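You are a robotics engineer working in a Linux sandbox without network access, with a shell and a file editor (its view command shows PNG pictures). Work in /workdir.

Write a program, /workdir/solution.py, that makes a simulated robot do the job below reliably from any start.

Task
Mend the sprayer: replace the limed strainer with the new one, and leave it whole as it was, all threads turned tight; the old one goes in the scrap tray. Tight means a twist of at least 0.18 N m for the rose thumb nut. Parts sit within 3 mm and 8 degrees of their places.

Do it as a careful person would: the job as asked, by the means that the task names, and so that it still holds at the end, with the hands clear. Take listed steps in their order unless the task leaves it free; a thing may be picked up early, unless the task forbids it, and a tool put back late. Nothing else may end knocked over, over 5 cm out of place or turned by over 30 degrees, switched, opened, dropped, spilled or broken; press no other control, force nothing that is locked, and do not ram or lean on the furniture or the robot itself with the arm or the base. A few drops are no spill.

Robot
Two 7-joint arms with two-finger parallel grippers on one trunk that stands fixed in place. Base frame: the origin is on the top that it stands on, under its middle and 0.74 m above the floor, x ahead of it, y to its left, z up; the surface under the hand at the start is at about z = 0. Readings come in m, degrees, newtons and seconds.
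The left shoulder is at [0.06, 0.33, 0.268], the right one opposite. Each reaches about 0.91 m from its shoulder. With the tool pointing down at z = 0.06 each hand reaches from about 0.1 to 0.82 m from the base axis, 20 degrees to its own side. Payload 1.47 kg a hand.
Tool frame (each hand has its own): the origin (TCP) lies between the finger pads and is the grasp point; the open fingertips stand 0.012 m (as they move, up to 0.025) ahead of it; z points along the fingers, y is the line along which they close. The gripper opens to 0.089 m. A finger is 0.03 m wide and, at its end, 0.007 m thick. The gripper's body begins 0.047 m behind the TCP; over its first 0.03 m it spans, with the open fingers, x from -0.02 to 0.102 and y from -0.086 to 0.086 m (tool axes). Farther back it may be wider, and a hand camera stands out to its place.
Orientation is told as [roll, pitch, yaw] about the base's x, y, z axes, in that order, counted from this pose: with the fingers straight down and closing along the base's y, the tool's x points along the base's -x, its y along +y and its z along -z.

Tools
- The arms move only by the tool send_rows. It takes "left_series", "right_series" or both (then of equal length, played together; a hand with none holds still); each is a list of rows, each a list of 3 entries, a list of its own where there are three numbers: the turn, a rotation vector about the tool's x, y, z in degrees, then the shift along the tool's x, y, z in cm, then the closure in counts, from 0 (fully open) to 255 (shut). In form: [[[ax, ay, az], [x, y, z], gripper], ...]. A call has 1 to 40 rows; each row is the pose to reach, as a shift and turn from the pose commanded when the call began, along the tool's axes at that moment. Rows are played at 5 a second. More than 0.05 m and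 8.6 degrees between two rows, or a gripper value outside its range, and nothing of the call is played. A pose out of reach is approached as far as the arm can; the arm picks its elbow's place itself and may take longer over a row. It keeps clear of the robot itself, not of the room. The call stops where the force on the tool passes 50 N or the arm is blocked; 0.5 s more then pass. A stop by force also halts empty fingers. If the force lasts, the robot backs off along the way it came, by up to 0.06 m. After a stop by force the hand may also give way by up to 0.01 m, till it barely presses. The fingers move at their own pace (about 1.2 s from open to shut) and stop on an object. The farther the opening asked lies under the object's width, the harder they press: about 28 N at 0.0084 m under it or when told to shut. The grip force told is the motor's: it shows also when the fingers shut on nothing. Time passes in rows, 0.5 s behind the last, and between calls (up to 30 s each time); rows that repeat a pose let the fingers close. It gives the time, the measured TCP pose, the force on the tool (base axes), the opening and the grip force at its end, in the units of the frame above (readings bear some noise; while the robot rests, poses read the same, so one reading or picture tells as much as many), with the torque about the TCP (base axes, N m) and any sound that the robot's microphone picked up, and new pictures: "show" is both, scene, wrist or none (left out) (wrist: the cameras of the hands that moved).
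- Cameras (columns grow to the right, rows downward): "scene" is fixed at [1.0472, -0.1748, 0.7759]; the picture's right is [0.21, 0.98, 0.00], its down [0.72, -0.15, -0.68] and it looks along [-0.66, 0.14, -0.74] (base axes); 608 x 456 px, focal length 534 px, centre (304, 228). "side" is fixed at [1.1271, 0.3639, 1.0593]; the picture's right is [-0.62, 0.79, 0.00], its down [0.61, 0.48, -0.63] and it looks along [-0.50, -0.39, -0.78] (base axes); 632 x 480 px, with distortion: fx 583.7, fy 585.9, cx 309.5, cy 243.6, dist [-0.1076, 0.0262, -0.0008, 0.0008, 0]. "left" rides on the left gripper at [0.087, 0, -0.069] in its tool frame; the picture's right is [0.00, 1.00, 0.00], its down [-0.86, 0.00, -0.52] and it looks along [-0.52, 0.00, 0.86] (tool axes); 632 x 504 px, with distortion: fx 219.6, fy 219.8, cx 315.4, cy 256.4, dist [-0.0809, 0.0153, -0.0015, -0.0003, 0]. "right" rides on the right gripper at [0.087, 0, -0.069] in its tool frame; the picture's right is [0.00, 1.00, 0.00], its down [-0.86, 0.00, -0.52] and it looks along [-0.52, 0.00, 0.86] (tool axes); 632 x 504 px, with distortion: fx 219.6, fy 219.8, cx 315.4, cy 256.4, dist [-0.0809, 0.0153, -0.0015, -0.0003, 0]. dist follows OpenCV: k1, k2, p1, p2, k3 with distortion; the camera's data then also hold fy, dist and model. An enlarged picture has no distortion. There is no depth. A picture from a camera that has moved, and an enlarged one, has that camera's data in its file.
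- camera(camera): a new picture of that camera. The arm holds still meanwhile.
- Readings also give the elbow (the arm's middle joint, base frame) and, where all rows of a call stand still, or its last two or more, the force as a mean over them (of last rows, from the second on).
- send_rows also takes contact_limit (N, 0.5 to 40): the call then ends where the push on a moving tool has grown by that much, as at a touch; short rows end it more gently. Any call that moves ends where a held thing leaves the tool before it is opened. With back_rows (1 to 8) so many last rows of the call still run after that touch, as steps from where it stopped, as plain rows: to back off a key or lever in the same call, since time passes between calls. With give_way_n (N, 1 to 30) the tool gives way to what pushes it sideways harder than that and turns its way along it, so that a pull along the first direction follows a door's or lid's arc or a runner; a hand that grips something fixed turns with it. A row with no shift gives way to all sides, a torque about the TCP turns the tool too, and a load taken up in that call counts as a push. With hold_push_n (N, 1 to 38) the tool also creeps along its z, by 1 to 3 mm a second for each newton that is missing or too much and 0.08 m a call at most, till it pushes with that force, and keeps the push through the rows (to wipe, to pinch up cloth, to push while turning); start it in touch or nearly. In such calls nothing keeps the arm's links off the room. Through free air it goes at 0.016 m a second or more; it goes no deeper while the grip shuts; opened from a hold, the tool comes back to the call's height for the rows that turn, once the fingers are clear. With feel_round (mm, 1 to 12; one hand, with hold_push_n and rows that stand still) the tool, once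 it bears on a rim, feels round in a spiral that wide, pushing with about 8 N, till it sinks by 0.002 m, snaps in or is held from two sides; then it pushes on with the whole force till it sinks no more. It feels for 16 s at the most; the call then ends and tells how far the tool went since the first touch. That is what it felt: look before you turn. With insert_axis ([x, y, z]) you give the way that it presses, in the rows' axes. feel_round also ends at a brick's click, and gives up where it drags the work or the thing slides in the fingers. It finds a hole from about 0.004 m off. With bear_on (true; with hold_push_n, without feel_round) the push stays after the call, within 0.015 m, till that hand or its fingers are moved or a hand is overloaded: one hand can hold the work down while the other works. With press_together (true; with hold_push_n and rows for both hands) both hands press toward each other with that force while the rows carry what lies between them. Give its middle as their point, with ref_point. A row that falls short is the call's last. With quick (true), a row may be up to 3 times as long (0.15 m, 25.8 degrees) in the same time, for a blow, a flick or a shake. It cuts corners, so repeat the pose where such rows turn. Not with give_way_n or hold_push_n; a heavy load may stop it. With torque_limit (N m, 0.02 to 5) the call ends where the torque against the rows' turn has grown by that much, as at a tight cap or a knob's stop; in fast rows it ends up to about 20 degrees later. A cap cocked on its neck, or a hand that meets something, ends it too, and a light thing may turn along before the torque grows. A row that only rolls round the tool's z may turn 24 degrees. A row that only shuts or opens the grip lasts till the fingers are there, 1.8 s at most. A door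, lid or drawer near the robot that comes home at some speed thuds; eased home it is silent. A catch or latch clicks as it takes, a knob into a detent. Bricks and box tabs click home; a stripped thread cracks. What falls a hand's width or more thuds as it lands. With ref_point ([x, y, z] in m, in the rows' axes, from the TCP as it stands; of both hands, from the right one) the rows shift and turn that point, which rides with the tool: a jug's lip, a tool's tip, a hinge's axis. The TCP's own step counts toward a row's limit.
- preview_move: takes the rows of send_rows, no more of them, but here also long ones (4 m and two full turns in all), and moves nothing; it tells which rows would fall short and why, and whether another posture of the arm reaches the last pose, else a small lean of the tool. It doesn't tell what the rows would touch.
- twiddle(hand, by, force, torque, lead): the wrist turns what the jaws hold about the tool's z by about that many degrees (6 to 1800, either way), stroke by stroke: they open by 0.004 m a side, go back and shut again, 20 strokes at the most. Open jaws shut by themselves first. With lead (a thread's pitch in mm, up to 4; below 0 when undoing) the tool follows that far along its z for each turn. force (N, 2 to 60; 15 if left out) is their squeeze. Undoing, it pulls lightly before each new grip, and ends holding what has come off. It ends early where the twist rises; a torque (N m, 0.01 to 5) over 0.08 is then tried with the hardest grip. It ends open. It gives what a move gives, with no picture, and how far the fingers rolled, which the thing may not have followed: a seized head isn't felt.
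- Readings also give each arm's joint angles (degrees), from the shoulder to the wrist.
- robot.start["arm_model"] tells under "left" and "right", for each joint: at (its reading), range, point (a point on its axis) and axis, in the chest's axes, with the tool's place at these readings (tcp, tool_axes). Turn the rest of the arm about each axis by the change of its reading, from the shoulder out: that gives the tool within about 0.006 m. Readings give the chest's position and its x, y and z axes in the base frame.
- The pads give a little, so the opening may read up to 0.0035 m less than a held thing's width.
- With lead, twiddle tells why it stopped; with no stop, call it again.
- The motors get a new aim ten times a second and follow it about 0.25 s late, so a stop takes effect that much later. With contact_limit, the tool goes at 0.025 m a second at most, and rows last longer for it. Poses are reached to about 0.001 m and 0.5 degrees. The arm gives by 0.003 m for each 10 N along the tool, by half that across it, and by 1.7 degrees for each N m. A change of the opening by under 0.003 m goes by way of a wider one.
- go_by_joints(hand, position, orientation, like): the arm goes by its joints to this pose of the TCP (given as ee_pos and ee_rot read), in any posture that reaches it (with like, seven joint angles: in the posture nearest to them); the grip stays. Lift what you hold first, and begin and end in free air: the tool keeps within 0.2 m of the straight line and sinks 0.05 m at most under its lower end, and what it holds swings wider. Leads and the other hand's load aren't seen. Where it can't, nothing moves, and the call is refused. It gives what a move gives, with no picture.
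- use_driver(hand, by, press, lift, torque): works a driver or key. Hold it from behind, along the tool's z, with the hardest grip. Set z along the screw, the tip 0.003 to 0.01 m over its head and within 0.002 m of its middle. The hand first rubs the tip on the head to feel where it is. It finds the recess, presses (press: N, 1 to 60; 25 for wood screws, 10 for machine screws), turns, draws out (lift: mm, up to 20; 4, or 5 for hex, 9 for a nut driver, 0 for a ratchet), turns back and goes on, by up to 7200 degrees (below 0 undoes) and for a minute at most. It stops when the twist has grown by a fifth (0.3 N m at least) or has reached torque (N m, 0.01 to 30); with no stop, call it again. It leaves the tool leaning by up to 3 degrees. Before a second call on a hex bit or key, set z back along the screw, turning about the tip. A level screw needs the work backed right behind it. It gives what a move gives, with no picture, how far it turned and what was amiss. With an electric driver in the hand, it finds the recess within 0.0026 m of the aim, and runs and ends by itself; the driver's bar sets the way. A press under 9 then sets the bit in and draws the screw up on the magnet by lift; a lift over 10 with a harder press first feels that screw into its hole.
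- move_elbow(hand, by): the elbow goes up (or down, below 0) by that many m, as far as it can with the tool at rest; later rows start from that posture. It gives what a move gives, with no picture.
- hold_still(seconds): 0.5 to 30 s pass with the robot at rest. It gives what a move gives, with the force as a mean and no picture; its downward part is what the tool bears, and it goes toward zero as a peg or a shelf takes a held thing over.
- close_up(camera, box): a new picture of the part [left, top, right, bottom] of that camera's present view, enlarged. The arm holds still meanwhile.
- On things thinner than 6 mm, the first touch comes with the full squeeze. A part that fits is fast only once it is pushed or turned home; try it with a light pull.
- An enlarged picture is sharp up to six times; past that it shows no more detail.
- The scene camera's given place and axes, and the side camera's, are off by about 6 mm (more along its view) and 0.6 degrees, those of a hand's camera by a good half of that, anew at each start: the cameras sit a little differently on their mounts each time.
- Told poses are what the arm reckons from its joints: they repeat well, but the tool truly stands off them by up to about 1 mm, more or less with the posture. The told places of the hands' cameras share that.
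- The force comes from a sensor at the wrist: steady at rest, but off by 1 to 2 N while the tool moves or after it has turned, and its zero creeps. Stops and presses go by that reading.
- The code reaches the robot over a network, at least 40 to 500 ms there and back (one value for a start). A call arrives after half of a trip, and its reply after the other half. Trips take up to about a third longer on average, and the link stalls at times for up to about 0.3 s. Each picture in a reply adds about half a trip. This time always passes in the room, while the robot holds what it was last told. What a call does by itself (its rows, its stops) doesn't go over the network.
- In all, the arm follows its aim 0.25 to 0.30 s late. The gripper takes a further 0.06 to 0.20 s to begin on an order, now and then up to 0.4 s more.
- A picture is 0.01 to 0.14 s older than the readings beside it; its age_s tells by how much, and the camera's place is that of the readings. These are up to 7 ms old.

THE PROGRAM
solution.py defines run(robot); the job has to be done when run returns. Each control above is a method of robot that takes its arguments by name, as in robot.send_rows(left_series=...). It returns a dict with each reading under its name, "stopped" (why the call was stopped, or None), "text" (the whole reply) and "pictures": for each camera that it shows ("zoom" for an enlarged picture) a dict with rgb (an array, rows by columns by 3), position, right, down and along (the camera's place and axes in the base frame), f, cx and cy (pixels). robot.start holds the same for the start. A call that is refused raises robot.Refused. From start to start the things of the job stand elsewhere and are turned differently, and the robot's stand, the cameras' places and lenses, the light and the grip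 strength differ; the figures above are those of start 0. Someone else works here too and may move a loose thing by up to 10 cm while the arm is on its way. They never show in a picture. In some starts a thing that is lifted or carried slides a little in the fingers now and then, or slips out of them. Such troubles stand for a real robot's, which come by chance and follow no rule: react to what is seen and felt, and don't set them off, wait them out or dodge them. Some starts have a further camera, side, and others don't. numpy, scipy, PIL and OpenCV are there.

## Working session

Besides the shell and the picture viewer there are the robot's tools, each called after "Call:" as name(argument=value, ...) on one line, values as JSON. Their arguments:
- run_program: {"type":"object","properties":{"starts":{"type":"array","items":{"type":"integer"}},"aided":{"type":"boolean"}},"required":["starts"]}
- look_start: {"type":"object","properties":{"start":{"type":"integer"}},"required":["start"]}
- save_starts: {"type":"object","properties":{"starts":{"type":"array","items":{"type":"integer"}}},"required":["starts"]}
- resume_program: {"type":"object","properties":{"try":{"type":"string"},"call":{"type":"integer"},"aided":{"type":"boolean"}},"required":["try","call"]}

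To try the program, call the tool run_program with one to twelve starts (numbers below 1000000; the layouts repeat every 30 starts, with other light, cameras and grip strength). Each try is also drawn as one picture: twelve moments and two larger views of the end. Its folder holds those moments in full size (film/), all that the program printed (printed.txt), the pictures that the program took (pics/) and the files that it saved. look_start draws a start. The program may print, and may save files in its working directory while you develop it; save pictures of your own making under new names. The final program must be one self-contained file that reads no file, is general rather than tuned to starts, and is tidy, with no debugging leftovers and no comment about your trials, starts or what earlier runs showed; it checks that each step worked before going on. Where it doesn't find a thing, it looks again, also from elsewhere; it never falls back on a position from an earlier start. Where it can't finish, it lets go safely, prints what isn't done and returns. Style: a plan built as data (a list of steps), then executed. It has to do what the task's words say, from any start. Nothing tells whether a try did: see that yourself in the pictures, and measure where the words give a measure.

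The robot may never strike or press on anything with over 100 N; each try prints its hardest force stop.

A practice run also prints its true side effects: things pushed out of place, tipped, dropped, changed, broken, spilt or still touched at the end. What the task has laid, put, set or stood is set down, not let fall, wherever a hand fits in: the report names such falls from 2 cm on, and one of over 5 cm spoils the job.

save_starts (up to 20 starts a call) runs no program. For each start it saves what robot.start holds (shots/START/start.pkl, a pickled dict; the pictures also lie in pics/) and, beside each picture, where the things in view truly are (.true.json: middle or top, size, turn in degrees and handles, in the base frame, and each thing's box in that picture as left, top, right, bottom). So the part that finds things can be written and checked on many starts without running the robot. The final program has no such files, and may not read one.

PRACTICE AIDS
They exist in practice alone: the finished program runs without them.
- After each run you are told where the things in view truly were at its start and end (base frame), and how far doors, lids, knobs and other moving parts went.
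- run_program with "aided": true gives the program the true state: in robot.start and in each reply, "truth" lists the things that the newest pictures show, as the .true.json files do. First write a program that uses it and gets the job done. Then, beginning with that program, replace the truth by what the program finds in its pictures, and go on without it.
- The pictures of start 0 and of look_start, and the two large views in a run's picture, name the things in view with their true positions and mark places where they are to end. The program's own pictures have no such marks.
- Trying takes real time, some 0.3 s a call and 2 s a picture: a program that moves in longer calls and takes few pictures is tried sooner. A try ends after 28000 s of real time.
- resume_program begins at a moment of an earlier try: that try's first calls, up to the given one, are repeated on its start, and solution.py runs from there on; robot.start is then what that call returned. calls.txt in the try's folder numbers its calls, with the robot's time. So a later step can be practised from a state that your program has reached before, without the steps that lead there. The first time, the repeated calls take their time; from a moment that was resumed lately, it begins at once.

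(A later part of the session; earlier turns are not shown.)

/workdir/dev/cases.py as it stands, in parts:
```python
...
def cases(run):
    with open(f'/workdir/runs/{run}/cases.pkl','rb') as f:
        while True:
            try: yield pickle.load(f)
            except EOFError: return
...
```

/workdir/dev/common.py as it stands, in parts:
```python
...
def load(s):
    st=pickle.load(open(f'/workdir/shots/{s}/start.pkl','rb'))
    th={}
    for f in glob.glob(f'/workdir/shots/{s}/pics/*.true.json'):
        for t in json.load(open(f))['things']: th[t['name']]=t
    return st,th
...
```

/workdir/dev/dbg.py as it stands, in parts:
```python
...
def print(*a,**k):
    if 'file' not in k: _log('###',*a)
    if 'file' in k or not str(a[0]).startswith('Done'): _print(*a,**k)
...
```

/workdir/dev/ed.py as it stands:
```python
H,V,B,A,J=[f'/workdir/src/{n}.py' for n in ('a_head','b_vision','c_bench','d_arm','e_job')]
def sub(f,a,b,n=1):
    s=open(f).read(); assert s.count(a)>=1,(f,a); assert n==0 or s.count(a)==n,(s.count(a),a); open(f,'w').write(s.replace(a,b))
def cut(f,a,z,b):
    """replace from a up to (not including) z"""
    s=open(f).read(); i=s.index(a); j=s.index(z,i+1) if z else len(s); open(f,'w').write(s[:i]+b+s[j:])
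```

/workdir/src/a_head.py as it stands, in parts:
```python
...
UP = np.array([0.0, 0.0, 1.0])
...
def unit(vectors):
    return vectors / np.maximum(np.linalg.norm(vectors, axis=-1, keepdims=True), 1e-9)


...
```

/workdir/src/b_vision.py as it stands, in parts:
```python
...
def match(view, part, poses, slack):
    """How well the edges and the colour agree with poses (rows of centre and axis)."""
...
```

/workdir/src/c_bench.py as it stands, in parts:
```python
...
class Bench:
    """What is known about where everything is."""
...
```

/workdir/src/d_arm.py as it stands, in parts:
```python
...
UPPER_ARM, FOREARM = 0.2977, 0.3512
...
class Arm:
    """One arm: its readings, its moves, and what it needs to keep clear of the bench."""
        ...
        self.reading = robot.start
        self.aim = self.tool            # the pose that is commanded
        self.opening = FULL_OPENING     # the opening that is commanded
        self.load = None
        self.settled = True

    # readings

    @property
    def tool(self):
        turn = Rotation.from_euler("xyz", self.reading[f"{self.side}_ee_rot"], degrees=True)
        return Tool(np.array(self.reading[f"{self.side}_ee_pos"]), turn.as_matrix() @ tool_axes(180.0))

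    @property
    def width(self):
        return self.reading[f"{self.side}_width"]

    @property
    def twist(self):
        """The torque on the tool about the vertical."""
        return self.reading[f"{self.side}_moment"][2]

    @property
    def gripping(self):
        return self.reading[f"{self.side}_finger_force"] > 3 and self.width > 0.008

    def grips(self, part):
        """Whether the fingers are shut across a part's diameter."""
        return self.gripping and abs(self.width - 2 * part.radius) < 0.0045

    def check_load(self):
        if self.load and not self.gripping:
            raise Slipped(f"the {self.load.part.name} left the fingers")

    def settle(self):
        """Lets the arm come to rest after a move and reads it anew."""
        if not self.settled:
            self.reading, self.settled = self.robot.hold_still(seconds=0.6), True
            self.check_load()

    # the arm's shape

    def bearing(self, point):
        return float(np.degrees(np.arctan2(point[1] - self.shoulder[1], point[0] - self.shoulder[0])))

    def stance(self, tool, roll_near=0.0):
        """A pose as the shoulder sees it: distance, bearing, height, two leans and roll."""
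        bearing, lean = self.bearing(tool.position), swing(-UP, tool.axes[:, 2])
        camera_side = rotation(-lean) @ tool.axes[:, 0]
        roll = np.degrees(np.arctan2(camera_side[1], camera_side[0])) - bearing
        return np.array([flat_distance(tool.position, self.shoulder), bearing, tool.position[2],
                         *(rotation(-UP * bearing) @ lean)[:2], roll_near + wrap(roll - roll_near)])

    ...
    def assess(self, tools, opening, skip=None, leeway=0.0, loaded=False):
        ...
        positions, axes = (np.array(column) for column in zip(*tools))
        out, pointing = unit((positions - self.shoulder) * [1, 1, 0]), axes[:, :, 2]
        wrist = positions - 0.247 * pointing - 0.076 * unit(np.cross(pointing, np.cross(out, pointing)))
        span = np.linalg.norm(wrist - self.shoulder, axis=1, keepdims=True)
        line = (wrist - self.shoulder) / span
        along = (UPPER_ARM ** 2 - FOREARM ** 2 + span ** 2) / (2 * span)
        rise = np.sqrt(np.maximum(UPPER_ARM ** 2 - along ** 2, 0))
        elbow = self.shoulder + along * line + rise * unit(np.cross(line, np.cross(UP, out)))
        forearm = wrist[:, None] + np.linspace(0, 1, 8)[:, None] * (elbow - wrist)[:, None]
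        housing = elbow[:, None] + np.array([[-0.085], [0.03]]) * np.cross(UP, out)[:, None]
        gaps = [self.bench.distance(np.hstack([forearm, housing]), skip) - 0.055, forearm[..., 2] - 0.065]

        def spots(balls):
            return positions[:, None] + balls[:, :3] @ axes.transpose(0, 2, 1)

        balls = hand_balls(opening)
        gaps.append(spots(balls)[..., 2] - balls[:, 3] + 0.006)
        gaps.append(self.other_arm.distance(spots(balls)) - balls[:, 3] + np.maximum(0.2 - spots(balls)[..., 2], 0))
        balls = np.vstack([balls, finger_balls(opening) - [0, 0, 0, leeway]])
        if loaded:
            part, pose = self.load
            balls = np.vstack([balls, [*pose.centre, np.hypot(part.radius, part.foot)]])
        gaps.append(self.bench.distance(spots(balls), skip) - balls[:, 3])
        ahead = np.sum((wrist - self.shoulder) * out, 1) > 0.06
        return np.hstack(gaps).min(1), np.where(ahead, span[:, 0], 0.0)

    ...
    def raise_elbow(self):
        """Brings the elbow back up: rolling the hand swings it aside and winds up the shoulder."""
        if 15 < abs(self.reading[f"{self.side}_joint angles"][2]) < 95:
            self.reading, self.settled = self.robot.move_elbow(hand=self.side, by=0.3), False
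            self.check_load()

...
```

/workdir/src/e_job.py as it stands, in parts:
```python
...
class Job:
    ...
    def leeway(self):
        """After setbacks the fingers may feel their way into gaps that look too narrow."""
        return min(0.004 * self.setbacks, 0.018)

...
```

```bash
cd /workdir && W=170 ./lg 015_start33 0 240 | grep -v "fit_resting.*e=\.[012]\| hold \| move hand" | head -230
```

```text
[1 0] TRUTH {new strainer: ([.725 .104 .011] 0 160.0) spray rose: ([.6 .05 .092] 0 90.0) rose thumb nut: ([.837 -.014 .013] 90 -64.0) scrap tray: ([.303 .173 .014] 0 156.
[7 171.8] l 38 [.801 .0009 .0684] [.1 42.1 147.3] F [-.3 -.4 .5] Mz .05 w .042 .1
[8 173.2] hover_for thumb nut -> (327.2519 42) .0s
[10 174.6] fit_resting left thumb nut -> Fit([ .8389 -.0147 .0125] [ .9 .44 -0. ] e=.40 c=.97) 1.5s
[11 177.8] l 1 [.804 .0091 .0674] [.1 42.1 146.3] F [.2 -.1 .3] Mz .01 w .042 .0
[12 181.0] l 11 contact=4 [.831 -.0091 .032] [.1 42.1 146.3] F [-.1 .2 -.1] Mz -.02 w .042 .1
[13 182.6] l 1 [.8309 -.009 .0319] [.1 42.1 146.3] F [-.3 .1 .0] Mz -.02 w .016 27.0
[13 182.6] TRUTH {rose thumb nut: ([.843 -.017 .013] 90 -34.0)}
[14 184.7] l 6 contact=10 [.8305 -.0088 .0592] [.1 42.1 146.3] F [.1 -.2 -.6] Mz .02 w .016 26.6
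[14 184.7] TRUTH {rose thumb nut: ([.843 -.017 .04] 90 -34.0)}
[16 186.1] fit_held left thumb nut -> Fit([ .841 -.0154 .0236] [ .38 .66 -.64] e=.26 c=.63) .5s
[16 186.1] inspect_load -> True ([-.0148 -.0006 .0347] [-.4683 -.7659 .4406]) .5s
[17 188.7] l 4 contact=10 [.8303 -.0091 .076] [.1 42.1 146.3] F [.2 .3 -.5] Mz -.04 w .016 26.3
[17 188.7] TRUTH {rose thumb nut: ([.843 -.017 .057] 90 -34.0)}
[18 190.1] TRUTH {rose thumb nut: ([.842 -.017 .057] 90 -34.0)}
[19 190.1] TRUTH {rose thumb nut: ([.843 -.017 .057] 90 -34.0)}
[19 190.1] fit_held left thumb nut -> Fit([ .8409 -.0157 .0403] [ .38 .66 -.64] e=.28 c=.63) .4s
[19 190.1] inspect_load -> True ([-.0147 -.0005 .0347] [-.4683 -.7659 .4406]) .4s
[20 190.1] TRUTH {rose thumb nut: ([.842 -.017 .057] 90 -34.0)}
[22 190.1] TRUTH {rose thumb nut: ([.843 -.017 .057] 90 -34.0)}
[22 190.1] spot_tray -> True (.2925 .1735 156.0) 1.1s
[24 200.6] l 28 [.5713 .2008 .0765] [.1 -38.0 165.8] F [.1 .2 -.3] Mz .01 w .016 26.4
[24 200.6] TRUTH {rose thumb nut: ([.556 .205 .059] 90 -15.0)}
[26 202.0] fit_held left thumb nut -> Fit([.5399 .2097 .0554] [-.43 .9 -.11] e=.28 c=.67) .4s
[26 202.0] inspect_load -> True ([-.0127 -.001 .0367] [-.4361 -.7651 .4738]) .4s
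[27 205.1] l 7 contact=3 [.5712 .2009 .0455] [.1 -38.0 165.8] F [.3 -.1 -.7] Mz -.01 w .016 26.6
[27 205.1] TRUTH {rose thumb nut: ([.555 .205 .028] 90 -15.0)}
[28 208.1] l 11 contact=3 [.5712 .2009 .0301] [.0 -38.0 165.8] F [-.1 .1 .8] Mz .01 w .016 26.9 STOP11
[28 208.1] TRUTH {rose thumb nut: ([.556 .205 .013] 90 -15.0)}
[30 209.5] fit_held left thumb nut -> Fit([.5398 .2099 .0092] [-.43 .9 -.1 ] e=.25 c=.66) .4s
[30 209.5] inspect_load -> True ([-.0128 -.0009 .0365] [-.4361 -.7651 .4738]) .4s
[31 212.1] l 1 [.5712 .201 .0301] [.0 -38.0 165.8] F [-.2 .2 .2] Mz .02 w .0424 .1
[31 212.1] TRUTH {rose thumb nut: ([.551 .206 .013] 90 -14.0)}
[32 213.5] l 3 [.5873 .198 .0774] [.1 -38.0 165.8] F [-.4 .1 .2] Mz -.01 w .0424 .1
[34 221.7] l 35 [.527 .2366 .0754] [.1 -29.7 -64.7] F [-.3 -.3 -.3] Mz .03 w .0424 .1
[34 221.7] hover_for thumb nut -> (115.5064 -30) .0s
[36 223.2] fit_resting left thumb nut -> Fit([.5516 .2087 .0125] [ .26 .97 -0. ] e=.46 c=.96) .4s
[38 227.5] l 11 [.5595 .2402 .0755] [.2 -30.0 -104.6] F [-.2 -.2 .2] Mz .03 w .0424 .0
[38 227.5] hover_for thumb nut -> (75.2113 -30) .0s
[40 228.9] fit_resting left thumb nut -> Fit([.552 .2071 .0125] [ .24 .97 -0. ] e=.45 c=.86) .4s
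[41 230.9] l 1 [.5598 .2376 .0768] [.2 -30.0 -104.1] F [-.3 -.2 .0] Mz .02 w .0424 .0
[42 234.1] l 12 contact=4 [.5542 .214 .0329] [.2 -30.0 -104.1] F [.1 .0 -.1] Mz -.01 w .0424 .0
[43 235.8] l 1 [.554 .2143 .0327] [.2 -30.0 -104.1] F [.1 .1 .2] Mz -.01 w .0252 24.1
[43 235.8] TRUTH {rose thumb nut: ([.552 .206 .013] 90 -14.0)}
[44 237.8] l 6 contact=10 [.5533 .214 .0612] [.2 -30.0 -104.1] F [-.1 .1 -.6] Mz .01 w .0252 23.8
[44 237.8] TRUTH {rose thumb nut: ([.551 .205 .041] 90 -14.0)}
[45 239.2] TRUTH {rose thumb nut: ([.551 .206 .041] 90 -14.0)}
[46 239.2] TRUTH {rose thumb nut: ([.552 .206 .041] 90 -14.0)}
[46 239.2] fit_held left thumb nut -> Fit([.5524 .2067 .0403] [.24 .97 0. ] e=.54 c=.66) .3s
[46 239.2] inspect_load -> True ([.0039 .0008 .0216] [ .866 -0. -.5 ]) .4s
[49 239.2] spot_tray -> True (.2928 .1735 156.0) 1.3s
[51 250.6] l 32 [.6001 .1957 .0704] [.1 59.9 166.3] F [.0 .1 -.6] Mz .0 w .0252 24.5
[51 250.6] TRUTH {rose thumb nut: ([.62 .191 .061] 0 -52.0)}
[52 251.7] TRUTH {rose thumb nut: ([.62 .191 .062] 0 -52.0)}
[53 253.1] TRUTH {rose thumb nut: ([.62 .191 .061] 0 -52.0)}
[54 253.1] TRUTH {rose thumb nut: ([.62 .191 .062] 0 -52.0)}
[54 253.1] fit_held left thumb nut -> Fit([.6199 .1896 .063 ] [0. 0. 1.] e=.56 c=.66) .3s
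[54 253.1] inspect_load -> True ([.0038 .0009 .0215] [ .866 -0. -.5 ]) .3s
[55 256.2] l 7 contact=3 [.5998 .1954 .0378] [.2 59.9 166.4] F [.3 -.3 -.4] Mz .02 w .0252 24.0
[55 256.2] TRUTH {rose thumb nut: ([.62 .191 .029] 0 -52.0)}
[56 258.7] l 11 contact=3 [.6001 .196 .0257] [.2 59.9 166.3] F [-.2 -.1 .9] Mz -.01 w .0252 24.0 STOP9
[56 258.7] TRUTH {rose thumb nut: ([.62 .191 .017] 0 -52.0)}
[58 260.1] fit_held left thumb nut -> Fit([.6198 .1902 .0182] [0. 0. 1.] e=.58 c=.69) .3s
[58 260.1] inspect_load -> True ([.0038 .0009 .0215] [ .866 -0. -.5 ]) .3s
[59 262.4] l 1 [.6001 .196 .0256] [.2 59.9 166.3] F [.0 .0 .3] Mz .0 w .0424 .0
[59 262.4] TRUTH {rose thumb nut: ([.62 .191 .008] 0 -55.0)}
[60 264.0] l 3 [.5753 .202 .0688] [.2 59.8 166.4] F [.1 -.1 -.1] Mz .01 w .0424 .0
[62 267.4] l 8 [.6195 .1902 .0856] [-.4 -.1 165.9] F [.0 -.1 -.4] Mz .0 w .0424 .2
[63 269.1] hover_for thumb nut -> (-14.0224 0) .0s
[65 270.5] fit_resting left thumb nut -> Fit([.6192 .1904 .0104] [0. 0. 1.] e=.52 c=.84) .1s
[66 272.2] l 1 [.62 .1901 .0862] [-.2 -.1 165.9] F [.0 .4 .1] Mz .0 w .0424 .0
[67 275.8] l 14 contact=4 [.6189 .1899 .0286] [-.2 -.1 165.9] F [.1 -.1 .0] Mz .01 w .0424 .0
[68 277.4] l 1 [.6189 .1898 .0289] [-.2 -.1 165.9] F [.0 -.2 .2] Mz .01 w .0248 24.0
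[68 277.4] TRUTH {rose thumb nut: ([.619 .19 .008] 0 -56.0)}
[69 279.7] l 7 contact=10 [.6192 .1901 .0587] [-.2 -.1 165.9] F [.2 .0 -.6] Mz -.01 w .0248 25.0
[69 279.7] TRUTH {rose thumb nut: ([.62 .19 .038] 0 -56.0)}
[70 281.1] TRUTH {rose thumb nut: ([.619 .191 .037] 0 -56.0)}
[71 281.1] fit_held left thumb nut -> Fit([.6194 .1893 .0399] [-0. -0. 1.] e=.44 c=.80) .3s
[71 281.1] inspect_load -> True ([.0005 .0008 .0185] [-.0017 -0. -1. ]) .3s
[73 285.9] l 14 [.5995 .0508 .1703] [-.1 .1 152.5] F [-.1 .0 -.1] Mz -.02 w .0152 .1 heard: thud
[73 285.9] TRUTH {rose thumb nut: ([.609 .097 .013] 0 -68.0)}
[73 285.9] ### Setback while trying to get: the thumb nut left the fingers.
[74 287.3] l 1 [.5994 .0506 .1703] [-.1 .1 152.5] F [-.2 .1 -.2] Mz .0 w .0424 .1
[75 288.4] l 1 [.5994 .0506 .1703] [-.1 .1 152.5] F [.0 -.1 .0] Mz -.01 w .0424 .1
[77 289.8] TRUTH {limed strainer: ([.6 .05 .092] 0 90.0)}
[77 289.8] fit_upright left thumb nut -> Fit([.6128 .0531 .1249] [0. 0. 1.] e=.11 c=.13) .1s
[77 289.8] is_on_stud thumb nut -> False [.5996 .0496 0. ] .1s
[81 289.8] fit_resting side thumb nut -> Fit([.5985 .0965 .0164] [0. 0. 1.] e=.44 c=.95) .1s
[81 289.8] ### Setback while trying to get: the hand cannot get at the thumb nut.
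[83 294.6] l 4 [.5036 .0996 .1799] [-.1 .2 152.5] F [.1 .1 -.1] Mz -.01 w .0424 .1
[86 300.8] l 19 [.606 .1147 .0848] [.0 -15.3 -113.5] F [.0 -.1 -.2] Mz .0 w .0424 .0
[87 302.1] hover_for thumb nut -> (66.561 -15) .0s
[89 303.5] fit_resting left thumb nut -> Fit([.6088 .0969 .0164] [0. 0. 1.] e=.49 c=.96) .1s
[91 305.5] l 1 [.6162 .1148 .0854] [.0 -15.2 -113.1] F [.1 .0 -.3] Mz -.01 w .0424 .1
[92 306.6] hover_for thumb nut -> (66.99 -15) .0s
[94 308.1] fit_resting left thumb nut -> Fit([.6092 .0966 .0164] [0. 0. 1.] e=.50 c=.95) .1s
[95 309.7] l 1 [.617 .1144 .0853] [.0 -15.2 -113.0] F [.1 .1 -.4] Mz -.01 w .0424 .1
[96 312.9] l 12 contact=4 [.6118 .1026 .037] [.0 -15.2 -113.1] F [-.1 -.3 .2] Mz .0 w .0424 .0
[97 314.6] l 1 [.6117 .1028 .037] [.0 -15.2 -113.0] F [-.2 -.3 .4] Mz .0 w .0248 24.4
[97 314.6] TRUTH {rose thumb nut: ([.609 .096 .013] 0 -68.0)}
[98 316.4] l 5 contact=10 [.6118 .1033 .0615] [.0 -15.2 -113.0] F [.0 -.2 -.8] Mz -.01 w .0248 24.3
[98 316.4] TRUTH {rose thumb nut: ([.609 .097 .038] 0 -68.0)}
[99 317.8] TRUTH {rose thumb nut: ([.609 .097 .037] 0 -68.0)}
[100 317.8] fit_held left thumb nut -> Fit([.6086 .0941 .0379] [0. .01 1. ] e=.39 c=.93) .4s
[100 317.8] inspect_load -> True ([-.0034 .0007 .0251] [-.2503 0. -.9682]) .4s
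[103 317.8] spot_tray -> True (.2928 .1738 156.0) 1.3s
[105 324.2] l 7 [.561 .1993 .0785] [-.1 -14.5 -105.8] F [-.2 .0 -.8] Mz .01 w .0248 24.6
[105 324.2] TRUTH {rose thumb nut: ([.559 .193 .054] 1 -61.0)}
[106 325.4] TRUTH {rose thumb nut: ([.56 .193 .055] 1 -61.0)}
[108 326.8] fit_held left thumb nut -> Fit([.5596 .19 .0553] [ 0. -0. 1.] e=.45 c=.92) .3s
[108 326.8] inspect_load -> True ([-.0032 .0007 .025 ] [-.2503 0. -.9682]) .3s
[109 329.8] l 7 contact=3 [.5609 .1993 .0455] [-.2 -14.5 -105.8] F [.3 .1 -.3] Mz -.02 w .0248 24.6
[109 329.8] TRUTH {rose thumb nut: ([.559 .193 .021] 1 -61.0)}
[110 332.6] l 11 contact=3 [.5613 .1997 .0323] [-.1 -14.5 -105.8] F [.2 .1 .3] Mz .02 w .0248 25.0 STOP10
[110 332.6] TRUTH {rose thumb nut: ([.56 .193 .008] 1 -61.0)}
[112 334.0] fit_held left thumb nut -> Fit([.5592 .1906 .0089] [ 0. -0. 1.] e=.46 c=.90) .3s
[112 334.0] inspect_load -> True ([-.0032 .0007 .025 ] [-.2503 -0. -.9682]) .3s
[113 336.2] l 1 [.5611 .1998 .0322] [-.1 -14.5 -105.8] F [-.1 .2 -.2] Mz .01 w .042 .1
[113 336.2] TRUTH {rose thumb nut: ([.56 .193 .008] 0 -61.0)}
[114 337.6] l 3 [.563 .2051 .0816] [-.1 -14.5 -105.8] F [-.2 .2 .0] Mz .02 w .042 .1
[116 340.3] l 7 [.5592 .1904 .0778] [-.2 .0 -135.3] F [.1 .2 .0] Mz .0 w .042 .1
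[117 341.4] hover_for thumb nut -> (44.3983 0) .0s
[119 342.9] fit_resting left thumb nut -> Fit([.5598 .1922 .0104] [0. 0. 1.] e=.53 c=.85) .1s
[120 344.5] l 1 [.5595 .1924 .0778] [-.2 .0 -135.7] F [-.1 .4 .3] Mz .0 w .042 .0
[121 347.8] l 12 contact=4 [.5599 .1924 .0285] [-.2 .0 -135.7] F [-.4 .0 -.3] Mz .0 w .042 .1
[122 349.4] l 1 [.5597 .1922 .0284] [.3 -.1 -135.7] F [-.4 .0 -.1] Mz .01 w .0248 24.6
[123 351.4] l 6 contact=10 [.5603 .1922 .0584] [-.1 .0 -135.7] F [.2 -.3 -.5] Mz -.01 w .0248 25.5
[123 351.4] TRUTH {rose thumb nut: ([.561 .193 .038] 1 -61.0)}
[125 352.9] fit_held left thumb nut -> Fit([.5598 .1906 .0382] [.01 .01 1. ] e=.47 c=.85) .3s
[125 352.9] inspect_load -> True ([-.0015 .0008 .0201] [ .0143 0. -.9999]) .3s
[127 357.6] l 14 [.6005 .0502 .1719] [.0 .8 -177.2] F [.2 -.2 -.3] Mz -.01 w .0248 25.2
[127 357.6] TRUTH {rose thumb nut: ([.601 .05 .152] 1 -102.0)}
[128 359.6] l 6 [.5043 .0432 .172] [.1 .9 -177.2] F [-.1 -.1 -.2] Mz -.01 w .0248 25.4
[128 359.6] TRUTH {rose thumb nut: ([.505 .043 .152] 1 -102.0)}
[129 360.9] l 1 [.5048 .0434 .1717] [.1 .8 -177.7] F [.2 -.1 -.2] Mz -.01 w .0308 .0 heard: thud
[129 360.9] TRUTH {rose thumb nut: ([.499 -.027 .014] 31 -169.0) leaflet: ([.61 -.14 .133] 0 176.0)}
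[130 362.3] TRUTH {rose thumb nut: ([.508 -.025 .012] 51 -165.0)}
[135 362.3] fit_resting side thumb nut -> Fit([ .4913 -.0115 .0272] [.53 .56 .64] e=.43 c=.98) 2.4s
[137 370.7] l 11 [.492 -.0116 .0948] [.1 .1 -103.7] F [-.3 -.5 -.3] Mz -.01 w .042 .0
[138 371.9] hover_for thumb nut -> (76.5017 0) .0s
[140 373.3] fit_resting left thumb nut -> Fit([ .509 -.0243 .0129] [.51 .59 .63] e=.48 c=.82) 1.2s
[140 373.3] ### Setback while trying to recover: the hand cannot get at the thumb nut.
[142 379.4] l 16 [.4522 .0202 .1794] [.0 .0 141.5] F [.4 -.5 -.1] Mz .0 w .042 .0
[142 379.4] ### Setback while trying to recover: the hand cannot get at the thumb nut.
[144 380.9] l 1 [.4522 .0203 .1797] [.0 .0 141.6] F [.4 -.4 -.1] Mz -.01 w .042 .1
[146 385.4] l 16 [.5091 -.0241 .0839] [.3 -.1 -100.7] F [.4 -.3 .0] Mz -.02 w .042 .1
[147 386.6] hover_for thumb nut -> (79.2637 0) .0s
[149 388.0] fit_resting left thumb nut -> Fit([ .5091 -.0246 .0128] [.5 .58 .64] e=.51 c=.86) 1.3s
[150 390.8] l 1 [.5089 -.0242 .084] [.3 -.1 -100.7] F [.2 -.2 -.1] Mz -.02 w .042 .1
[151 394.3] l 12 contact=4 [.5102 -.0243 .0384] [.0 .2 -100.7] F [.2 .1 -.2] Mz .0 w .042 .1 STOP12
[151 394.3] TRUTH {leaflet: ([.61 -.143 .133] 0 176.0)}
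[152 395.4] l 1 [.5093 -.025 .0386] [.0 .2 -100.7] F [.2 .2 .0] Mz .01 w .042 .1
[153 396.8] l 3 [.5095 -.0247 .0841] [.0 .2 -100.7] F [.1 .1 -.1] Mz .0 w .042 .0
[158 398.2] fit_resting side thumb nut -> Fit([ .4919 -.0124 .0262] [.52 .56 .64] e=.43 c=.98) 2.2s
[160 405.1] l 7 [.4778 -.0273 .0941] [.0 14.9 -132.9] F [.0 -.1 .1] Mz .0 w .042 .1
[161 406.2] hover_for thumb nut -> (47.052 15) .0s
[163 407.7] fit_resting left thumb nut -> Fit([ .5089 -.0246 .0132] [.51 .58 .63] e=.48 c=.91) 1.3s
[165 412.1] l 7 [.5089 -.0248 .0841] [-.3 .0 -101.1] F [.2 -.3 -.3] Mz .01 w .042 .0
[166 413.2] hover_for thumb nut -> (78.695 0) .0s
[168 414.6] fit_resting left thumb nut -> Fit([ .5092 -.0243 .0128] [.5 .59 .64] e=.50 c=.87) 1.4s
[169 417.6] l 1 [.5093 -.0243 .084] [-.2 .1 -100.7] F [.1 -.1 -.1] Mz .01 w .042 .1
[170 420.9] l 12 contact=4 [.5096 -.0246 .034] [-.2 .1 -100.7] F [-.4 .5 .8] Mz .01 w .042 .1
[171 422.6] l 1 [.5095 -.0245 .0336] [-.2 .1 -100.7] F [-.3 -.3 .2] Mz .0 w .0272 28.1
[171 422.6] TRUTH {rose thumb nut: ([.508 -.025 .012] 52 -165.0)}
[172 424.7] l 6 contact=10 [.5096 -.0239 .062] [-.2 .1 -100.7] F [.2 .2 -.6] Mz -.01 w .0272 28.3
[172 424.7] TRUTH {rose thumb nut: ([.509 -.025 .04] 52 -165.0)}
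[174 426.1] fit_held left thumb nut -> Fit([ .5103 -.024 .0409] [.5 .59 .64] e=.46 c=.58) .3s
[174 426.1] inspect_load -> True ([.0001 .0009 .0208] [ .6707 .3823 -.6356]) .3s
[177 426.1] spot_tray -> True (.2925 .1735 156.0) 1.1s
[179 435.4] l 23 [.5533 .2005 .0749] [.0 -37.8 -60.7] F [.0 -.2 -.6] Mz .01 w .0272 27.9
[179 435.4] TRUTH {rose thumb nut: ([.56 .188 .059] 85 -171.0)}
[180 436.6] TRUTH {rose thumb nut: ([.559 .187 .058] 85 -170.0)}
[182 438.0] fit_held left thumb nut -> Fit([.56 .1896 .0579] [-.12 .99 .09] e=.46 c=.48) .3s
[182 438.0] inspect_load -> True ([.0002 .0009 .0209] [ .6707 .3823 -.6356]) .3s
[183 441.0] l 7 contact=3 [.5528 .2001 .0422] [.0 -37.8 -60.7] F [.2 -.1 -.5] Mz .0 w .0272 27.9
[183 441.0] TRUTH {rose thumb nut: ([.559 .187 .026] 85 -170.0)}
[184 443.7] l 11 contact=3 [.553 .1999 .029] [.0 -37.8 -60.7] F [.3 .5 .2] Mz -.01 w .0272 28.2 STOP9
[184 443.7] TRUTH {rose thumb nut: ([.559 .187 .013] 85 -170.0)}
[186 445.1] fit_held left thumb nut -> Fit([.56 .1893 .0124] [-.12 .99 .09] e=.46 c=.52) .3s
[186 445.1] inspect_load -> True ([.0002 .001 .0209] [ .6707 .3823 -.6356]) .4s
[187 447.4] l 1 [.5529 .1998 .0289] [.0 -37.8 -60.7] F [-.1 .3 .0] Mz -.01 w .0428 .2
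[187 447.4] TRUTH {rose thumb nut: ([.558 .188 .013] 90 -176.0)}
[188 448.8] l 3 [.5444 .2144 .0762] [.0 -37.8 -60.6] F [-.1 .1 .0] Mz .0 w .0428 .0
[188 448.8] TRUTH {rose thumb nut: ([.556 .188 .013] 90 -176.0)}
[190 451.4] l 7 [.5558 .2211 .0761] [.3 -30.1 -83.7] F [-.2 .2 .2] Mz .01 w .0428 .1
[191 452.6] hover_for thumb nut -> (96.7234 -30) .0s
[193 454.0] fit_resting left thumb nut -> Fit([.5559 .1895 .0125] [-.06 1. -0. ] e=.45 c=.84) .4s
[194 456.0] l 1 [.5544 .2217 .0764] [.3 -30.2 -86.7] F [-.1 .0 .2] Mz .01 w .0428 .0
[195 459.2] l 12 contact=4 [.5555 .1966 .032] [.1 -30.2 -86.6] F [-.2 .0 -.1] Mz .01 w .0428 .1
[196 460.9] l 1 [.5559 .1963 .0323] [.1 -30.2 -86.7] F [.1 .1 .0] Mz .0 w .0252 25.8
[196 460.9] TRUTH {rose thumb nut: ([.557 .188 .013] 90 -177.0)}
[197 462.9] l 6 contact=10 [.5553 .1963 .0601] [.1 -30.1 -86.7] F [-.2 -.1 -.5] Mz .02 w .0252 26.5
[197 462.9] TRUTH {rose thumb nut: ([.556 .188 .04] 90 -177.0)}
[199 464.3] fit_held left thumb nut -> Fit([.5567 .1896 .0401] [-.06 1. 0. ] e=.55 c=.69) .4s
[199 464.3] inspect_load -> True ([.0042 .0008 .0207] [ .8643 -0. -.503 ]) .4s
[202 464.3] spot_tray -> True (.293 .174 157.0) .9s
[204 475.1] l 31 [.56 .1873 .0711] [.4 59.7 -172.2] F [.2 .4 .0] Mz -.04 w .0252 26.1
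[204 475.1] TRUTH {rose thumb nut: ([.58 .19 .063] 0 134.0)}
[205 476.5] TRUTH {rose thumb nut: ([.58 .19 .062] 0 134.0)}
[207 478.0] fit_held left thumb nut -> Fit([.5804 .1894 .064 ] [0. 0. 1.] e=.50 c=.68) .4s
[207 478.0] inspect_load -> True ([.0043 .0009 .0208] [ .8643 0. -.503 ]) .4s
[208 481.1] l 7 contact=3 [.5592 .1875 .0369] [.3 59.7 -172.2] F [.2 .2 -.6] Mz -.02 w .0252 26.6
[208 481.1] TRUTH {rose thumb nut: ([.579 .19 .028] 0 134.0)}
[209 483.6] l 11 contact=3 [.5598 .1871 .0256] [.3 59.7 -172.2] F [-.4 -.5 .7] Mz .02 w .0252 26.0 STOP9
[209 483.6] TRUTH {rose thumb nut: ([.579 .19 .017] 0 134.0)}
[210 485.1] TRUTH {rose thumb nut: ([.58 .19 .017] 0 134.0)}
[211 485.1] fit_held left thumb nut -> Fit([.5796 .1889 .0189] [-0. 0. 1.] e=.59 c=.72) .3s
[211 485.1] inspect_load -> True ([.0042 .0009 .0206] [ .8643 0. -.503 ]) .4s
[212 487.4] l 1 [.5598 .1873 .0256] [.3 59.8 -172.2] F [-.3 -.3 .3] Mz .03 w .0424 .0
[212 487.4] TRUTH {rose thumb nut: ([.579 .189 .008] 0 138.0)}
[213 488.8] l 3 [.5347 .1844 .0687] [.3 59.8 -172.2] F [.0 -.3 .2] Mz .03 w .0424 .1
[215 492.8] l 10 [.5787 .1878 .0854] [-.1 .0 -165.5] F [.1 .0 .2] Mz .0 w .0424 .1
[216 494.2] hover_for thumb nut -> (14.8089 0) .0s
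[218 495.6] fit_resting left thumb nut -> Fit([.5788 .1876 .0104] [0. 0. 1.] e=.52 c=.83) .1s
[219 498.0] l 1 [.5792 .1879 .087] [.0 .0 -165.5] F [.0 -.1 .1] Mz -.01 w .0424 .0
[220 501.7] l 14 contact=4 [.5791 .1877 .0287] [-.1 -.1 -165.0] F [.0 .0 -.1] Mz .01 w .0424 .0
[221 503.3] l 1 [.5792 .1876 .0288] [.0 .0 -165.0] F [-.2 .1 .4] Mz .01 w .0256 25.6
[221 503.3] TRUTH {rose thumb nut: ([.579 .188 .008] 0 138.0)}
[222 505.6] l 7 contact=10 [.5792 .1876 .0587] [-.1 -.1 -165.1] F [-.1 -.2 -.4] Mz .0 w .0256 24.9
[222 505.6] TRUTH {rose thumb nut: ([.579 .188 .038] 0 138.0)}
[224 507.0] fit_held left thumb nut -> Fit([.5795 .1867 .0401] [ 0. -0. 1.] e=.46 c=.85) .2s
[224 507.0] inspect_load -> True ([0. .0009 .0184] [-0. -0. -1.]) .2s
[225 507.0] preview left hand would fall short: row 9 10 11 12 13 14 15 16 (row 9: joint 6 at its end (1 is at the shoulder); short by .014 m and 4.0 degrees; another pos
[226 507.0] preview and would fall short: row 10 11 12 13 14 15 16 17 18 19 (row 10: joint 6 at its end (1 is at the shoulder); short by .007 m and 2.0 degrees; another p
[227 507.0] preview left hand would fall short: row 9 10 11 12 13 14 15 16 17 (row 9: joint 6 at its end (1 is at the shoulder); short by .008 m and 4.0 degrees; another 
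[228 507.0] preview and would fall short: row 11 12 13 14 15 16 17 18 19 20 (row 11: joint 6 at its end (1 is at the shoulder); short by .014 m and 7.0 degrees; another p
[229 507.0] preview all short: row 11 12 13 14 15 16 17 18 19 20 21 22 (row 11: joint 6 7 at its end (1 is at the shoulder); short by .005 m and 4.0 degrees; another post
[230 507.0] preview hort: row 12 13 14 15 16 17 18 19 20 21 22 23 24 25 (row 12: joint 6 at its end (1 is at the shoulder); short by .006 m and 4.0 degrees; another postu
[231 507.0] preview left hand would fall short: row 9 10 11 12 13 14 15 16 (row 9: joint 6 at its end (1 is at the shoulder); short by .014 m and 3.0 degrees; another pos
[232 507.0] preview and would fall short: row 10 11 12 13 14 15 16 17 18 19 (row 10: joint 6 at its end (1 is at the shoulder); short by .007 m and 1.0 degrees; another p
```

```bash
cd /workdir && grep -E "^\[[0-9]+ [0-9.]+\]   l ([0-9]{1,2}|move) (\[|hand)" runs/015_start33/log.txt | awk '$4=="move" || $4>5' | sed 's/F \[.* q / /; s/left hand out.*//; s/hand=left by=0.3//' | head -60; python3 - <<'E'
import pickle,glob
f=glob.glob('/workdir/shots/*/start.pkl')[0]
s=pickle.load(open(f,'rb'))
for k,v in s['arm_model']['left'].items(): print(k,v)
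E
cat /tmp/v2.py | head -30
```

```text
[7 171.8]   l 38 [0.801, 0.0009, 0.0684] [0.1, 42.1, 147.3]  [11, 62, 17, 70, -16, 9, -4]
[8 173.2]   l move  [0.8013, 0.002, 0.0685] [0.2, 42.1, 147.4]  [17, 61, 10, 70, 4, 8, -18] 
[24 200.6]   l 28 [0.5713, 0.2008, 0.0765] [0.1, -38.0, 165.8]  [14, 57, 0, 56, 0, 104, 0]
[34 221.7]   l 35 [0.527, 0.2366, 0.0754] [0.1, -29.7, -64.7]  [14, 11, -8, 135, 60, 31, 69]
[38 227.5]   l 11 [0.5595, 0.2402, 0.0755] [0.2, -30.0, -104.6]  [7, 26, -9, 112, 39, 59, 49]
[51 250.6]   l 32 [0.6001, 0.1957, 0.0704] [0.1, 59.9, 166.3]  [47, 24, -31, 132, 175, 32, -163]
[52 251.7]   l move  [0.6002, 0.1954, 0.0705] [0.2, 59.9, 166.4]  [47, 24, -31, 132, 175, 32, -163] 
[62 267.4]   l 8 [0.6195, 0.1902, 0.0856] [-0.4, -0.1, 165.9]  [60, 47, -58, 98, 44, 61, -27]
[63 269.1]   l move  [0.6199, 0.1898, 0.0863] [-0.2, -0.1, 165.8]  [33, 32, -22, 100, 15, 51, -10] 
[73 285.9]   l 14 [0.5995, 0.0508, 0.1703] [-0.1, 0.1, 152.5]  [40, 30, -16, 87, 9, 64, -5] heard: thud
[84 295.7]   l move  [0.5037, 0.0995, 0.18] [-0.1, 0.1, 152.5]  [46, 9, -19, 115, 3, 57, -2] 
[86 300.8]   l 19 [0.606, 0.1147, 0.0848] [0.0, -15.3, -113.5]  [37, 36, -25, 95, 35, 60, 62]
[87 302.1]   l move  [0.6059, 0.115, 0.0851] [0.0, -15.2, -113.5]  [30, 34, -16, 95, 29, 57, 65] 
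[92 306.6]   l move  [0.6162, 0.115, 0.0853] [0.0, -15.2, -113.0]  [29, 36, -16, 93, 29, 58, 66] 
[105 324.2]   l 7 [0.561, 0.1993, 0.0785] [-0.1, -14.5, -105.8]  [28, 23, -20, 114, 29, 50, 64]
[106 325.4]   l move  [0.5615, 0.1993, 0.0787] [-0.1, -14.5, -105.8]  [28, 23, -20, 114, 29, 50, 64] 
[116 340.3]   l 7 [0.5592, 0.1904, 0.0778] [-0.2, 0.0, -135.3]  [34, 22, -19, 116, 10, 44, 53]
[117 341.4]   l move  [0.5591, 0.1905, 0.0779] [-0.2, 0.0, -135.2]  [34, 22, -19, 116, 10, 44, 53] 
[127 357.6]   l 14 [0.6005, 0.0502, 0.1719] [0.0, 0.8, -177.2]  [35, 29, -9, 87, 5, 63, 27]
[128 359.6]   l 6 [0.5043, 0.0432, 0.172] [0.1, 0.9, -177.2]  [40, 14, -8, 110, 2, 56, 35]
[137 370.7]   l 11 [0.492, -0.0116, 0.0948] [0.1, 0.1, -103.7]  [53, 25, -17, 108, 9, 48, 108]
[138 371.9]   l move  [0.4915, -0.0112, 0.0953] [0.1, 0.1, -103.7]  [54, 25, -17, 108, 9, 48, 108] 
[142 379.4]   l 16 [0.4522, 0.0202, 0.1794] [0.0, 0.0, 141.5]  [41, 8, -3, 115, 0, 57, -1]
[146 385.4]   l 16 [0.5091, -0.0241, 0.0839] [0.3, -0.1, -100.7]  [53, 30, -17, 103, 11, 49, 110]
[147 386.6]   l move  [0.5089, -0.0242, 0.0841] [0.3, -0.1, -100.7]  [53, 30, -17, 103, 11, 49, 110] 
[160 405.1]   l 7 [0.4778, -0.0273, 0.0941] [0.0, 14.9, -132.9]  [61, 26, -18, 108, -10, 48, 99]
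[161 406.2]   l move  [0.478, -0.0274, 0.094] [0.0, 14.8, -132.8]  [61, 26, -18, 108, -10, 48, 99] 
[165 412.1]   l 7 [0.5089, -0.0248, 0.0841] [-0.3, 0.0, -101.1]  [52, 30, -16, 102, 11, 50, 110]
[166 413.2]   l move  [0.5089, -0.0245, 0.084] [-0.2, 0.1, -101.2]  [52, 30, -16, 102, 11, 50, 110] 
[179 435.4]   l 23 [0.5533, 0.2005, 0.0749] [0.0, -37.8, -60.7]  [24, 16, -16, 131, 79, 34, 59]
[180 436.6]   l move  [0.553, 0.2002, 0.0746] [0.0, -37.8, -60.7]  [24, 16, -16, 131, 79, 34, 59] 
[190 451.4]   l 7 [0.5558, 0.2211, 0.0761] [0.3, -30.1, -83.7]  [24, 21, -22, 122, 54, 48, 59]
[191 452.6]   l move  [0.5558, 0.2208, 0.0762] [0.3, -30.2, -83.6]  [24, 21, -22, 122, 54, 48, 59] 
[204 475.1]   l 31 [0.56, 0.1873, 0.0711] [0.4, 59.7, -172.2]  [104, 73, -69, 130, 161, 13, -79]
[205 476.5]   l move  [0.5605, 0.1876, 0.0707] [0.3, 59.7, -172.2]  [100, 65, -69, 128, 173, 12, -98] 
[215 492.8]   l 10 [0.5787, 0.1878, 0.0854] [-0.1, 0.0, -165.5]  [3, 56, 28, 60, 155, -69, -136]
[216 494.2]   l move  [0.5789, 0.1877, 0.0856] [-0.1, 0.0, -165.5]  [10, 55, 12, 59, 169, -67, -144] 
[246 517.5]   l 8 [0.5429, 0.1975, 0.1806] [0.1, -0.3, 164.8]  [-8, 46, 45, 70, 148, -76, -159]
[247 518.8]   l move  [0.5433, 0.1986, 0.1804] [0.1, -0.2, 165.0]  [-2, 43, 34, 69, 157, -74, -165] 
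[270 528.1]   l move  [0.5429, 0.1976, 0.1806] [0.1, 0.0, 164.7]  [3, 41, 23, 69, 164, -73, -170] 
[293 537.3]   l move  [0.5428, 0.1976, 0.1804] [0.1, -0.1, 164.7]  [3, 41, 23, 69, 164, -73, -170] 
[316 546.4]   l move  [0.5424, 0.1978, 0.18] [0.1, -0.1, 164.7]  [3, 41, 23, 69, 164, -73, -170] 
[342 560.0]   l 7 [0.5999, 0.1904, 0.0736] [-0.3, 0.1, 165.1]  [2, 66, 39, 49, 143, -75, -164]
[343 561.4]   l move  [0.5997, 0.1906, 0.0738] [-0.3, 0.1, 165.2]  [8, 63, 21, 47, 160, -72, -171] 
[391 592.3]   l move  [0.5439, 0.2046, 0.1802] [0.0, 0.1, 165.5]  [-5, 43, 37, 70, 155, -74, -163] 
[426 605.7]   l move  [0.544, 0.2046, 0.1801] [0.0, 0.0, 165.5]  [-1, 42, 30, 70, 160, -73, -166] 
[461 618.9]   l move  [0.5439, 0.2046, 0.18] [0.0, 0.0, 165.5]  [-1, 42, 30, 70, 160, -73, -166] 
[496 632.4]   l move  [0.544, 0.2046, 0.1802] [0.0, 0.0, 165.5]  [6, 40, 16, 69, 169, -72, -173] 
[531 645.7]   l move  [0.544, 0.2047, 0.1802] [0.0, 0.0, 165.5]  [6, 40, 16, 69, 169, -72, -173] 
[566 658.9]   l move  [0.544, 0.2047, 0.1802] [0.0, 0.0, 165.5]  [6, 40, 16, 69, 169, -72, -173] 
[601 672.2]   l move  [0.544, 0.2046, 0.1802] [0.0, 0.0, 165.5]  [6, 40, 16, 69, 169, -72, -173] 
at [59.31, -42.47, -22.34, 122.88, -14.99, 97.13, -139.46]
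range [[-175.0, 175.0], [-116.0, 118.0], [-175.0, 175.0], [-3.0, 181.0], [-175.0, 175.0], [-95.0, 178.0], [-175.0, 175.0]]
point [[0.06, 0.33, 0.0], [0.06, 0.33, 0.0], [-0.041, 0.5001, 0.2162], [-0.0055, 0.4795, 0.2489], [0.2587, 0.2799, 0.3657], [0.2587, 0.2799, 0.3657], [0.3165, 0.2305, 0.2687]]
axis [[0.0, 0.0, -1.0], [0.8599, 0.5104, 0.0], [0.3446, -0.5807, -0.7376], [0.6522, 0.7132, -0.2567], [-0.7541, 0.645, -0.124], [0.65, 0.7599, -0.0001], [0.0001, 0.0, 1.0]]
slides [False, False, False, False, False, False, False]
tcp [0.3164, 0.2305, 0.1189]
tool_axes [[-1.0, 0.0, 0.0001], [0.0, 1.0, 0.0], [-0.0001, 0.0, -1.0]]
import sys; runs=sys.argv[1:]; sys.argv=['x','010_start2']
exec(open('dev/t_elbow.py').read())
for spec in runs:
    run,a,b=spec.split(':')
    s=int(run.split('start')[1])%30; st,th=load(s); R=th['spray rose']; P=Place(*R['centre'][:2],R['yaw']+90); last=None
    print(run,np.round(st['left_joint angles']),np.round(st['right_joint angles']))
    for l in open(f'runs/{run}/log.txt'):
        m=re.match(r'\[(\d+) [\d.]+\] +([lr]) (\w+).*? (\[[^]]*\]) (\[[^]]*\]).* q (\[[^]]*\])',l)
        if m and int(a)<=int(m[1])<=int(b):
            q=np.array(eval(m[6]))
            if last is None or np.abs(q-last).max()>4: print(m[1],m[2],m[3],np.round(eval(m[4]),2),np.round(eval(m[5])),q,np.round(info(st,P,{'l':'left','r':'right'}[m[2]],q)[0])); last=q
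```

```bash
cd /workdir && python3 - <<'E'
exec(open('dev/ed.py').read())
cut(A,'''    @property
    def present_stance(self):''','        forearm = wrist[:, None]','''    @property
    def present_stance(self):
        wrist_turn = self.joints[4] + self.joints[6]
        return self.stance(self.aim, wrist_turn if self.side == "left" else -wrist_turn)

    def shape(self, tools):
        """Where the wrist and the raised elbow are at each pose, and the level direction of the arm."""
        positions, axes = (np.array(column) for column in zip(*tools))
        out, pointing = unit((positions - self.shoulder) * [1, 1, 0]), axes[:, :, 2]
        wrist = positions - 0.247 * pointing - 0.076 * unit(np.cross(pointing, np.cross(out, pointing)))
        span = np.linalg.norm(wrist - self.shoulder, axis=1, keepdims=True)
        line = (wrist - self.shoulder) / span
        along = (UPPER_ARM ** 2 - FOREARM ** 2 + span ** 2) / (2 * span)
        rise = np.sqrt(np.maximum(UPPER_ARM ** 2 - along ** 2, 0))
        return wrist, self.shoulder + along * line + rise * unit(np.cross(line, np.cross(UP, out))), out

    def wrist_bends(self, tools):
        """How far the hand is bent down from the forearm; the wrist may flip over where that is below zero."""
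        wrist, elbow, out = self.shape(tools)
        under = unit(np.cross(np.cross(UP, out), wrist - elbow))
        return np.sum(unit(under - 0.22 * unit(wrist - elbow)) * [tool.axes[:, 2] for tool in tools], 1)

    def assess(self, tools, opening, skip=None, leeway=0.0, loaded=False):
        """For each pose: the least gap to anything, and how far the wrist is from the shoulder.

        The part to skip is no obstacle, and the fingers' gaps count as wider by the leeway.
        """
        positions, axes = (np.array(column) for column in zip(*tools))
        wrist, elbow, out = self.shape(tools)
''')
sub(A,'np.where(ahead, span[:, 0], 0.0)','ahead * np.linalg.norm(wrist - self.shoulder, axis=1)')
sub(A,'''    @property
    def twist(self):''','''    @property
    def joints(self):
        return self.reading[f"{self.side}_joint angles"]

    @property
    def twist(self):''')
sub(A,'''abs(self.reading[f"{self.side}_joint angles"][2])''','abs(self.joints[2])')
E
cat > dev/t_bend.py <<'E'
import sys,re,pickle,glob; runs=sys.argv[1:]; sys.argv=['x']
__name__='m'
exec(open('/workdir/dev/cases.py').read())
class R: start=pickle.load(open(glob.glob('/workdir/shots/*/start.pkl')[0],'rb'))
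rows=[]
for run in runs:
    for l in open(f'/workdir/runs/{run}/log.txt'):
        m=re.match(r'\[(\d+) [\d.]+\] +([lr]) (hold).*? (\[[^]]*\]) (\[[^]]*\]).* q (\[[^]]*\])',l)
        if m:
            side={'l':'left','r':'right'}[m[2]]; a=Arm(R,side,Bench()); q=eval(m[6])
            a.reading={side+'_ee_pos':eval(m[4]),side+'_ee_rot':eval(m[5]),side+'_joint angles':q}; a.aim=a.tool
            rows.append((round(np.sin(np.radians(q[5]))*np.cos(np.radians(q[4])),2),a.wrist_bends([a.tool])[0].round(2),m[2],a.present_stance.round(2).tolist(),q))
rows.sort(); last=-9
for r in rows:
    if r[0]>last+0.04: print(*r); last=r[0]
E
python3 dev/t_bend.py 015_start33 014_start31 014_start6 010_start17
```

```text
-0.63 -0.89 l [0.56, -13.93, 0.03, 0.0, -59.9, 0.12] [61, 38, -43, 131, 174, 39, -149]
-0.53 -0.85 l [0.56, -13.99, 0.07, 0.06, -59.9, 0.18] [47, 24, -31, 132, 175, 32, -163]
-0.46 -0.46 l [0.59, -5.76, 0.03, 0.08, -42.1, -0.23] [-6, 36, 16, 130, 17, -29, -20]
-0.35 -0.37 l [0.59, -5.73, 0.08, 0.06, -42.1, -0.25] [-5, 28, 15, 132, 20, -22, -21]
-0.25 -0.83 l [0.52, -15.95, 0.03, 23.75, -54.88, 23.57] [102, 80, -65, 127, 168, 15, -79]
0.01 -0.19 l [0.51, -14.8, 0.03, -27.15, -26.3, 134.1] [25, 24, -17, 129, 89, 35, 50]
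0.11 -0.08 l [0.51, -14.75, 0.07, -27.17, -26.28, 134.05] [24, 16, -16, 131, 79, 34, 59]
0.18 0.14 l [0.8, -22.01, 0.07, -11.31, -40.55, -15.81] [14, 59, 11, 71, 22, 11, -41]
0.26 0.13 l [0.48, -11.32, 0.08, -23.77, -17.8, 126.65] [14, 11, -9, 135, 60, 31, 69]
0.31 0.28 l [0.84, -22.77, 0.06, -10.78, -40.7, -15.06] [19, 70, 7, 52, 19, 19, -35]
0.36 0.37 r [0.28, 39.2, 0.03, -0.14, -0.14, 135.0] [71, -10, -36, 166, -16, 22, -124]
0.4 0.41 l [0.36, -15.03, 0.03, 0.28, 0.0, 135.13] [-26, 6, 39, 152, -10, 24, 142]
0.45 0.46 l [0.4, -17.61, 0.03, -0.2, 0.1, 89.91] [25, 10, -7, 144, 3, 27, 88]
0.5 0.5 l [0.36, -15.13, 0.06, 0.14, -0.14, 45.03] [-31, -2, 46, 152, 3, 30, 43]
0.55 0.56 r [0.28, 39.3, 0.07, -0.14, -0.14, 134.9] [67, -22, -32, 165, -20, 36, -120]
0.6 0.6 l [0.27, -47.63, 0.08, -0.15, -0.17, 112.13] [42, -24, 6, 167, 5, 37, 109]
0.65 0.64 r [0.36, 55.76, 0.03, 10.5, 10.71, 135.93] [78, 11, -26, 140, 21, 44, -157]
0.7 0.72 l [0.58, -14.05, 0.06, 0.2, 0.1, -0.05] [32, 34, -21, 101, 16, 47, -10]
0.75 0.73 r [0.18, 26.32, 0.06, 9.99, 11.46, 138.2] [44, -36, -34, 174, -14, 51, -137]
0.8 0.78 r [0.19, 25.1, 0.08, 9.73, 11.81, 139.44] [44, -37, -33, 171, -13, 55, -136]
0.85 0.87 l [0.24, -39.42, 0.16, -0.14, -0.0, -134.68] [63, -48, -24, 164, -19, 64, -118]
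0.9 0.72 l [0.54, -15.35, 0.09, 0.0, 0.0, 29.85] [10, 55, 13, 59, 169, -67, -144]
0.95 0.95 r [0.18, 77.29, 0.17, 0.0, 0.0, 0.21] [70, -65, 7, 172, 6, 73, -6]
```

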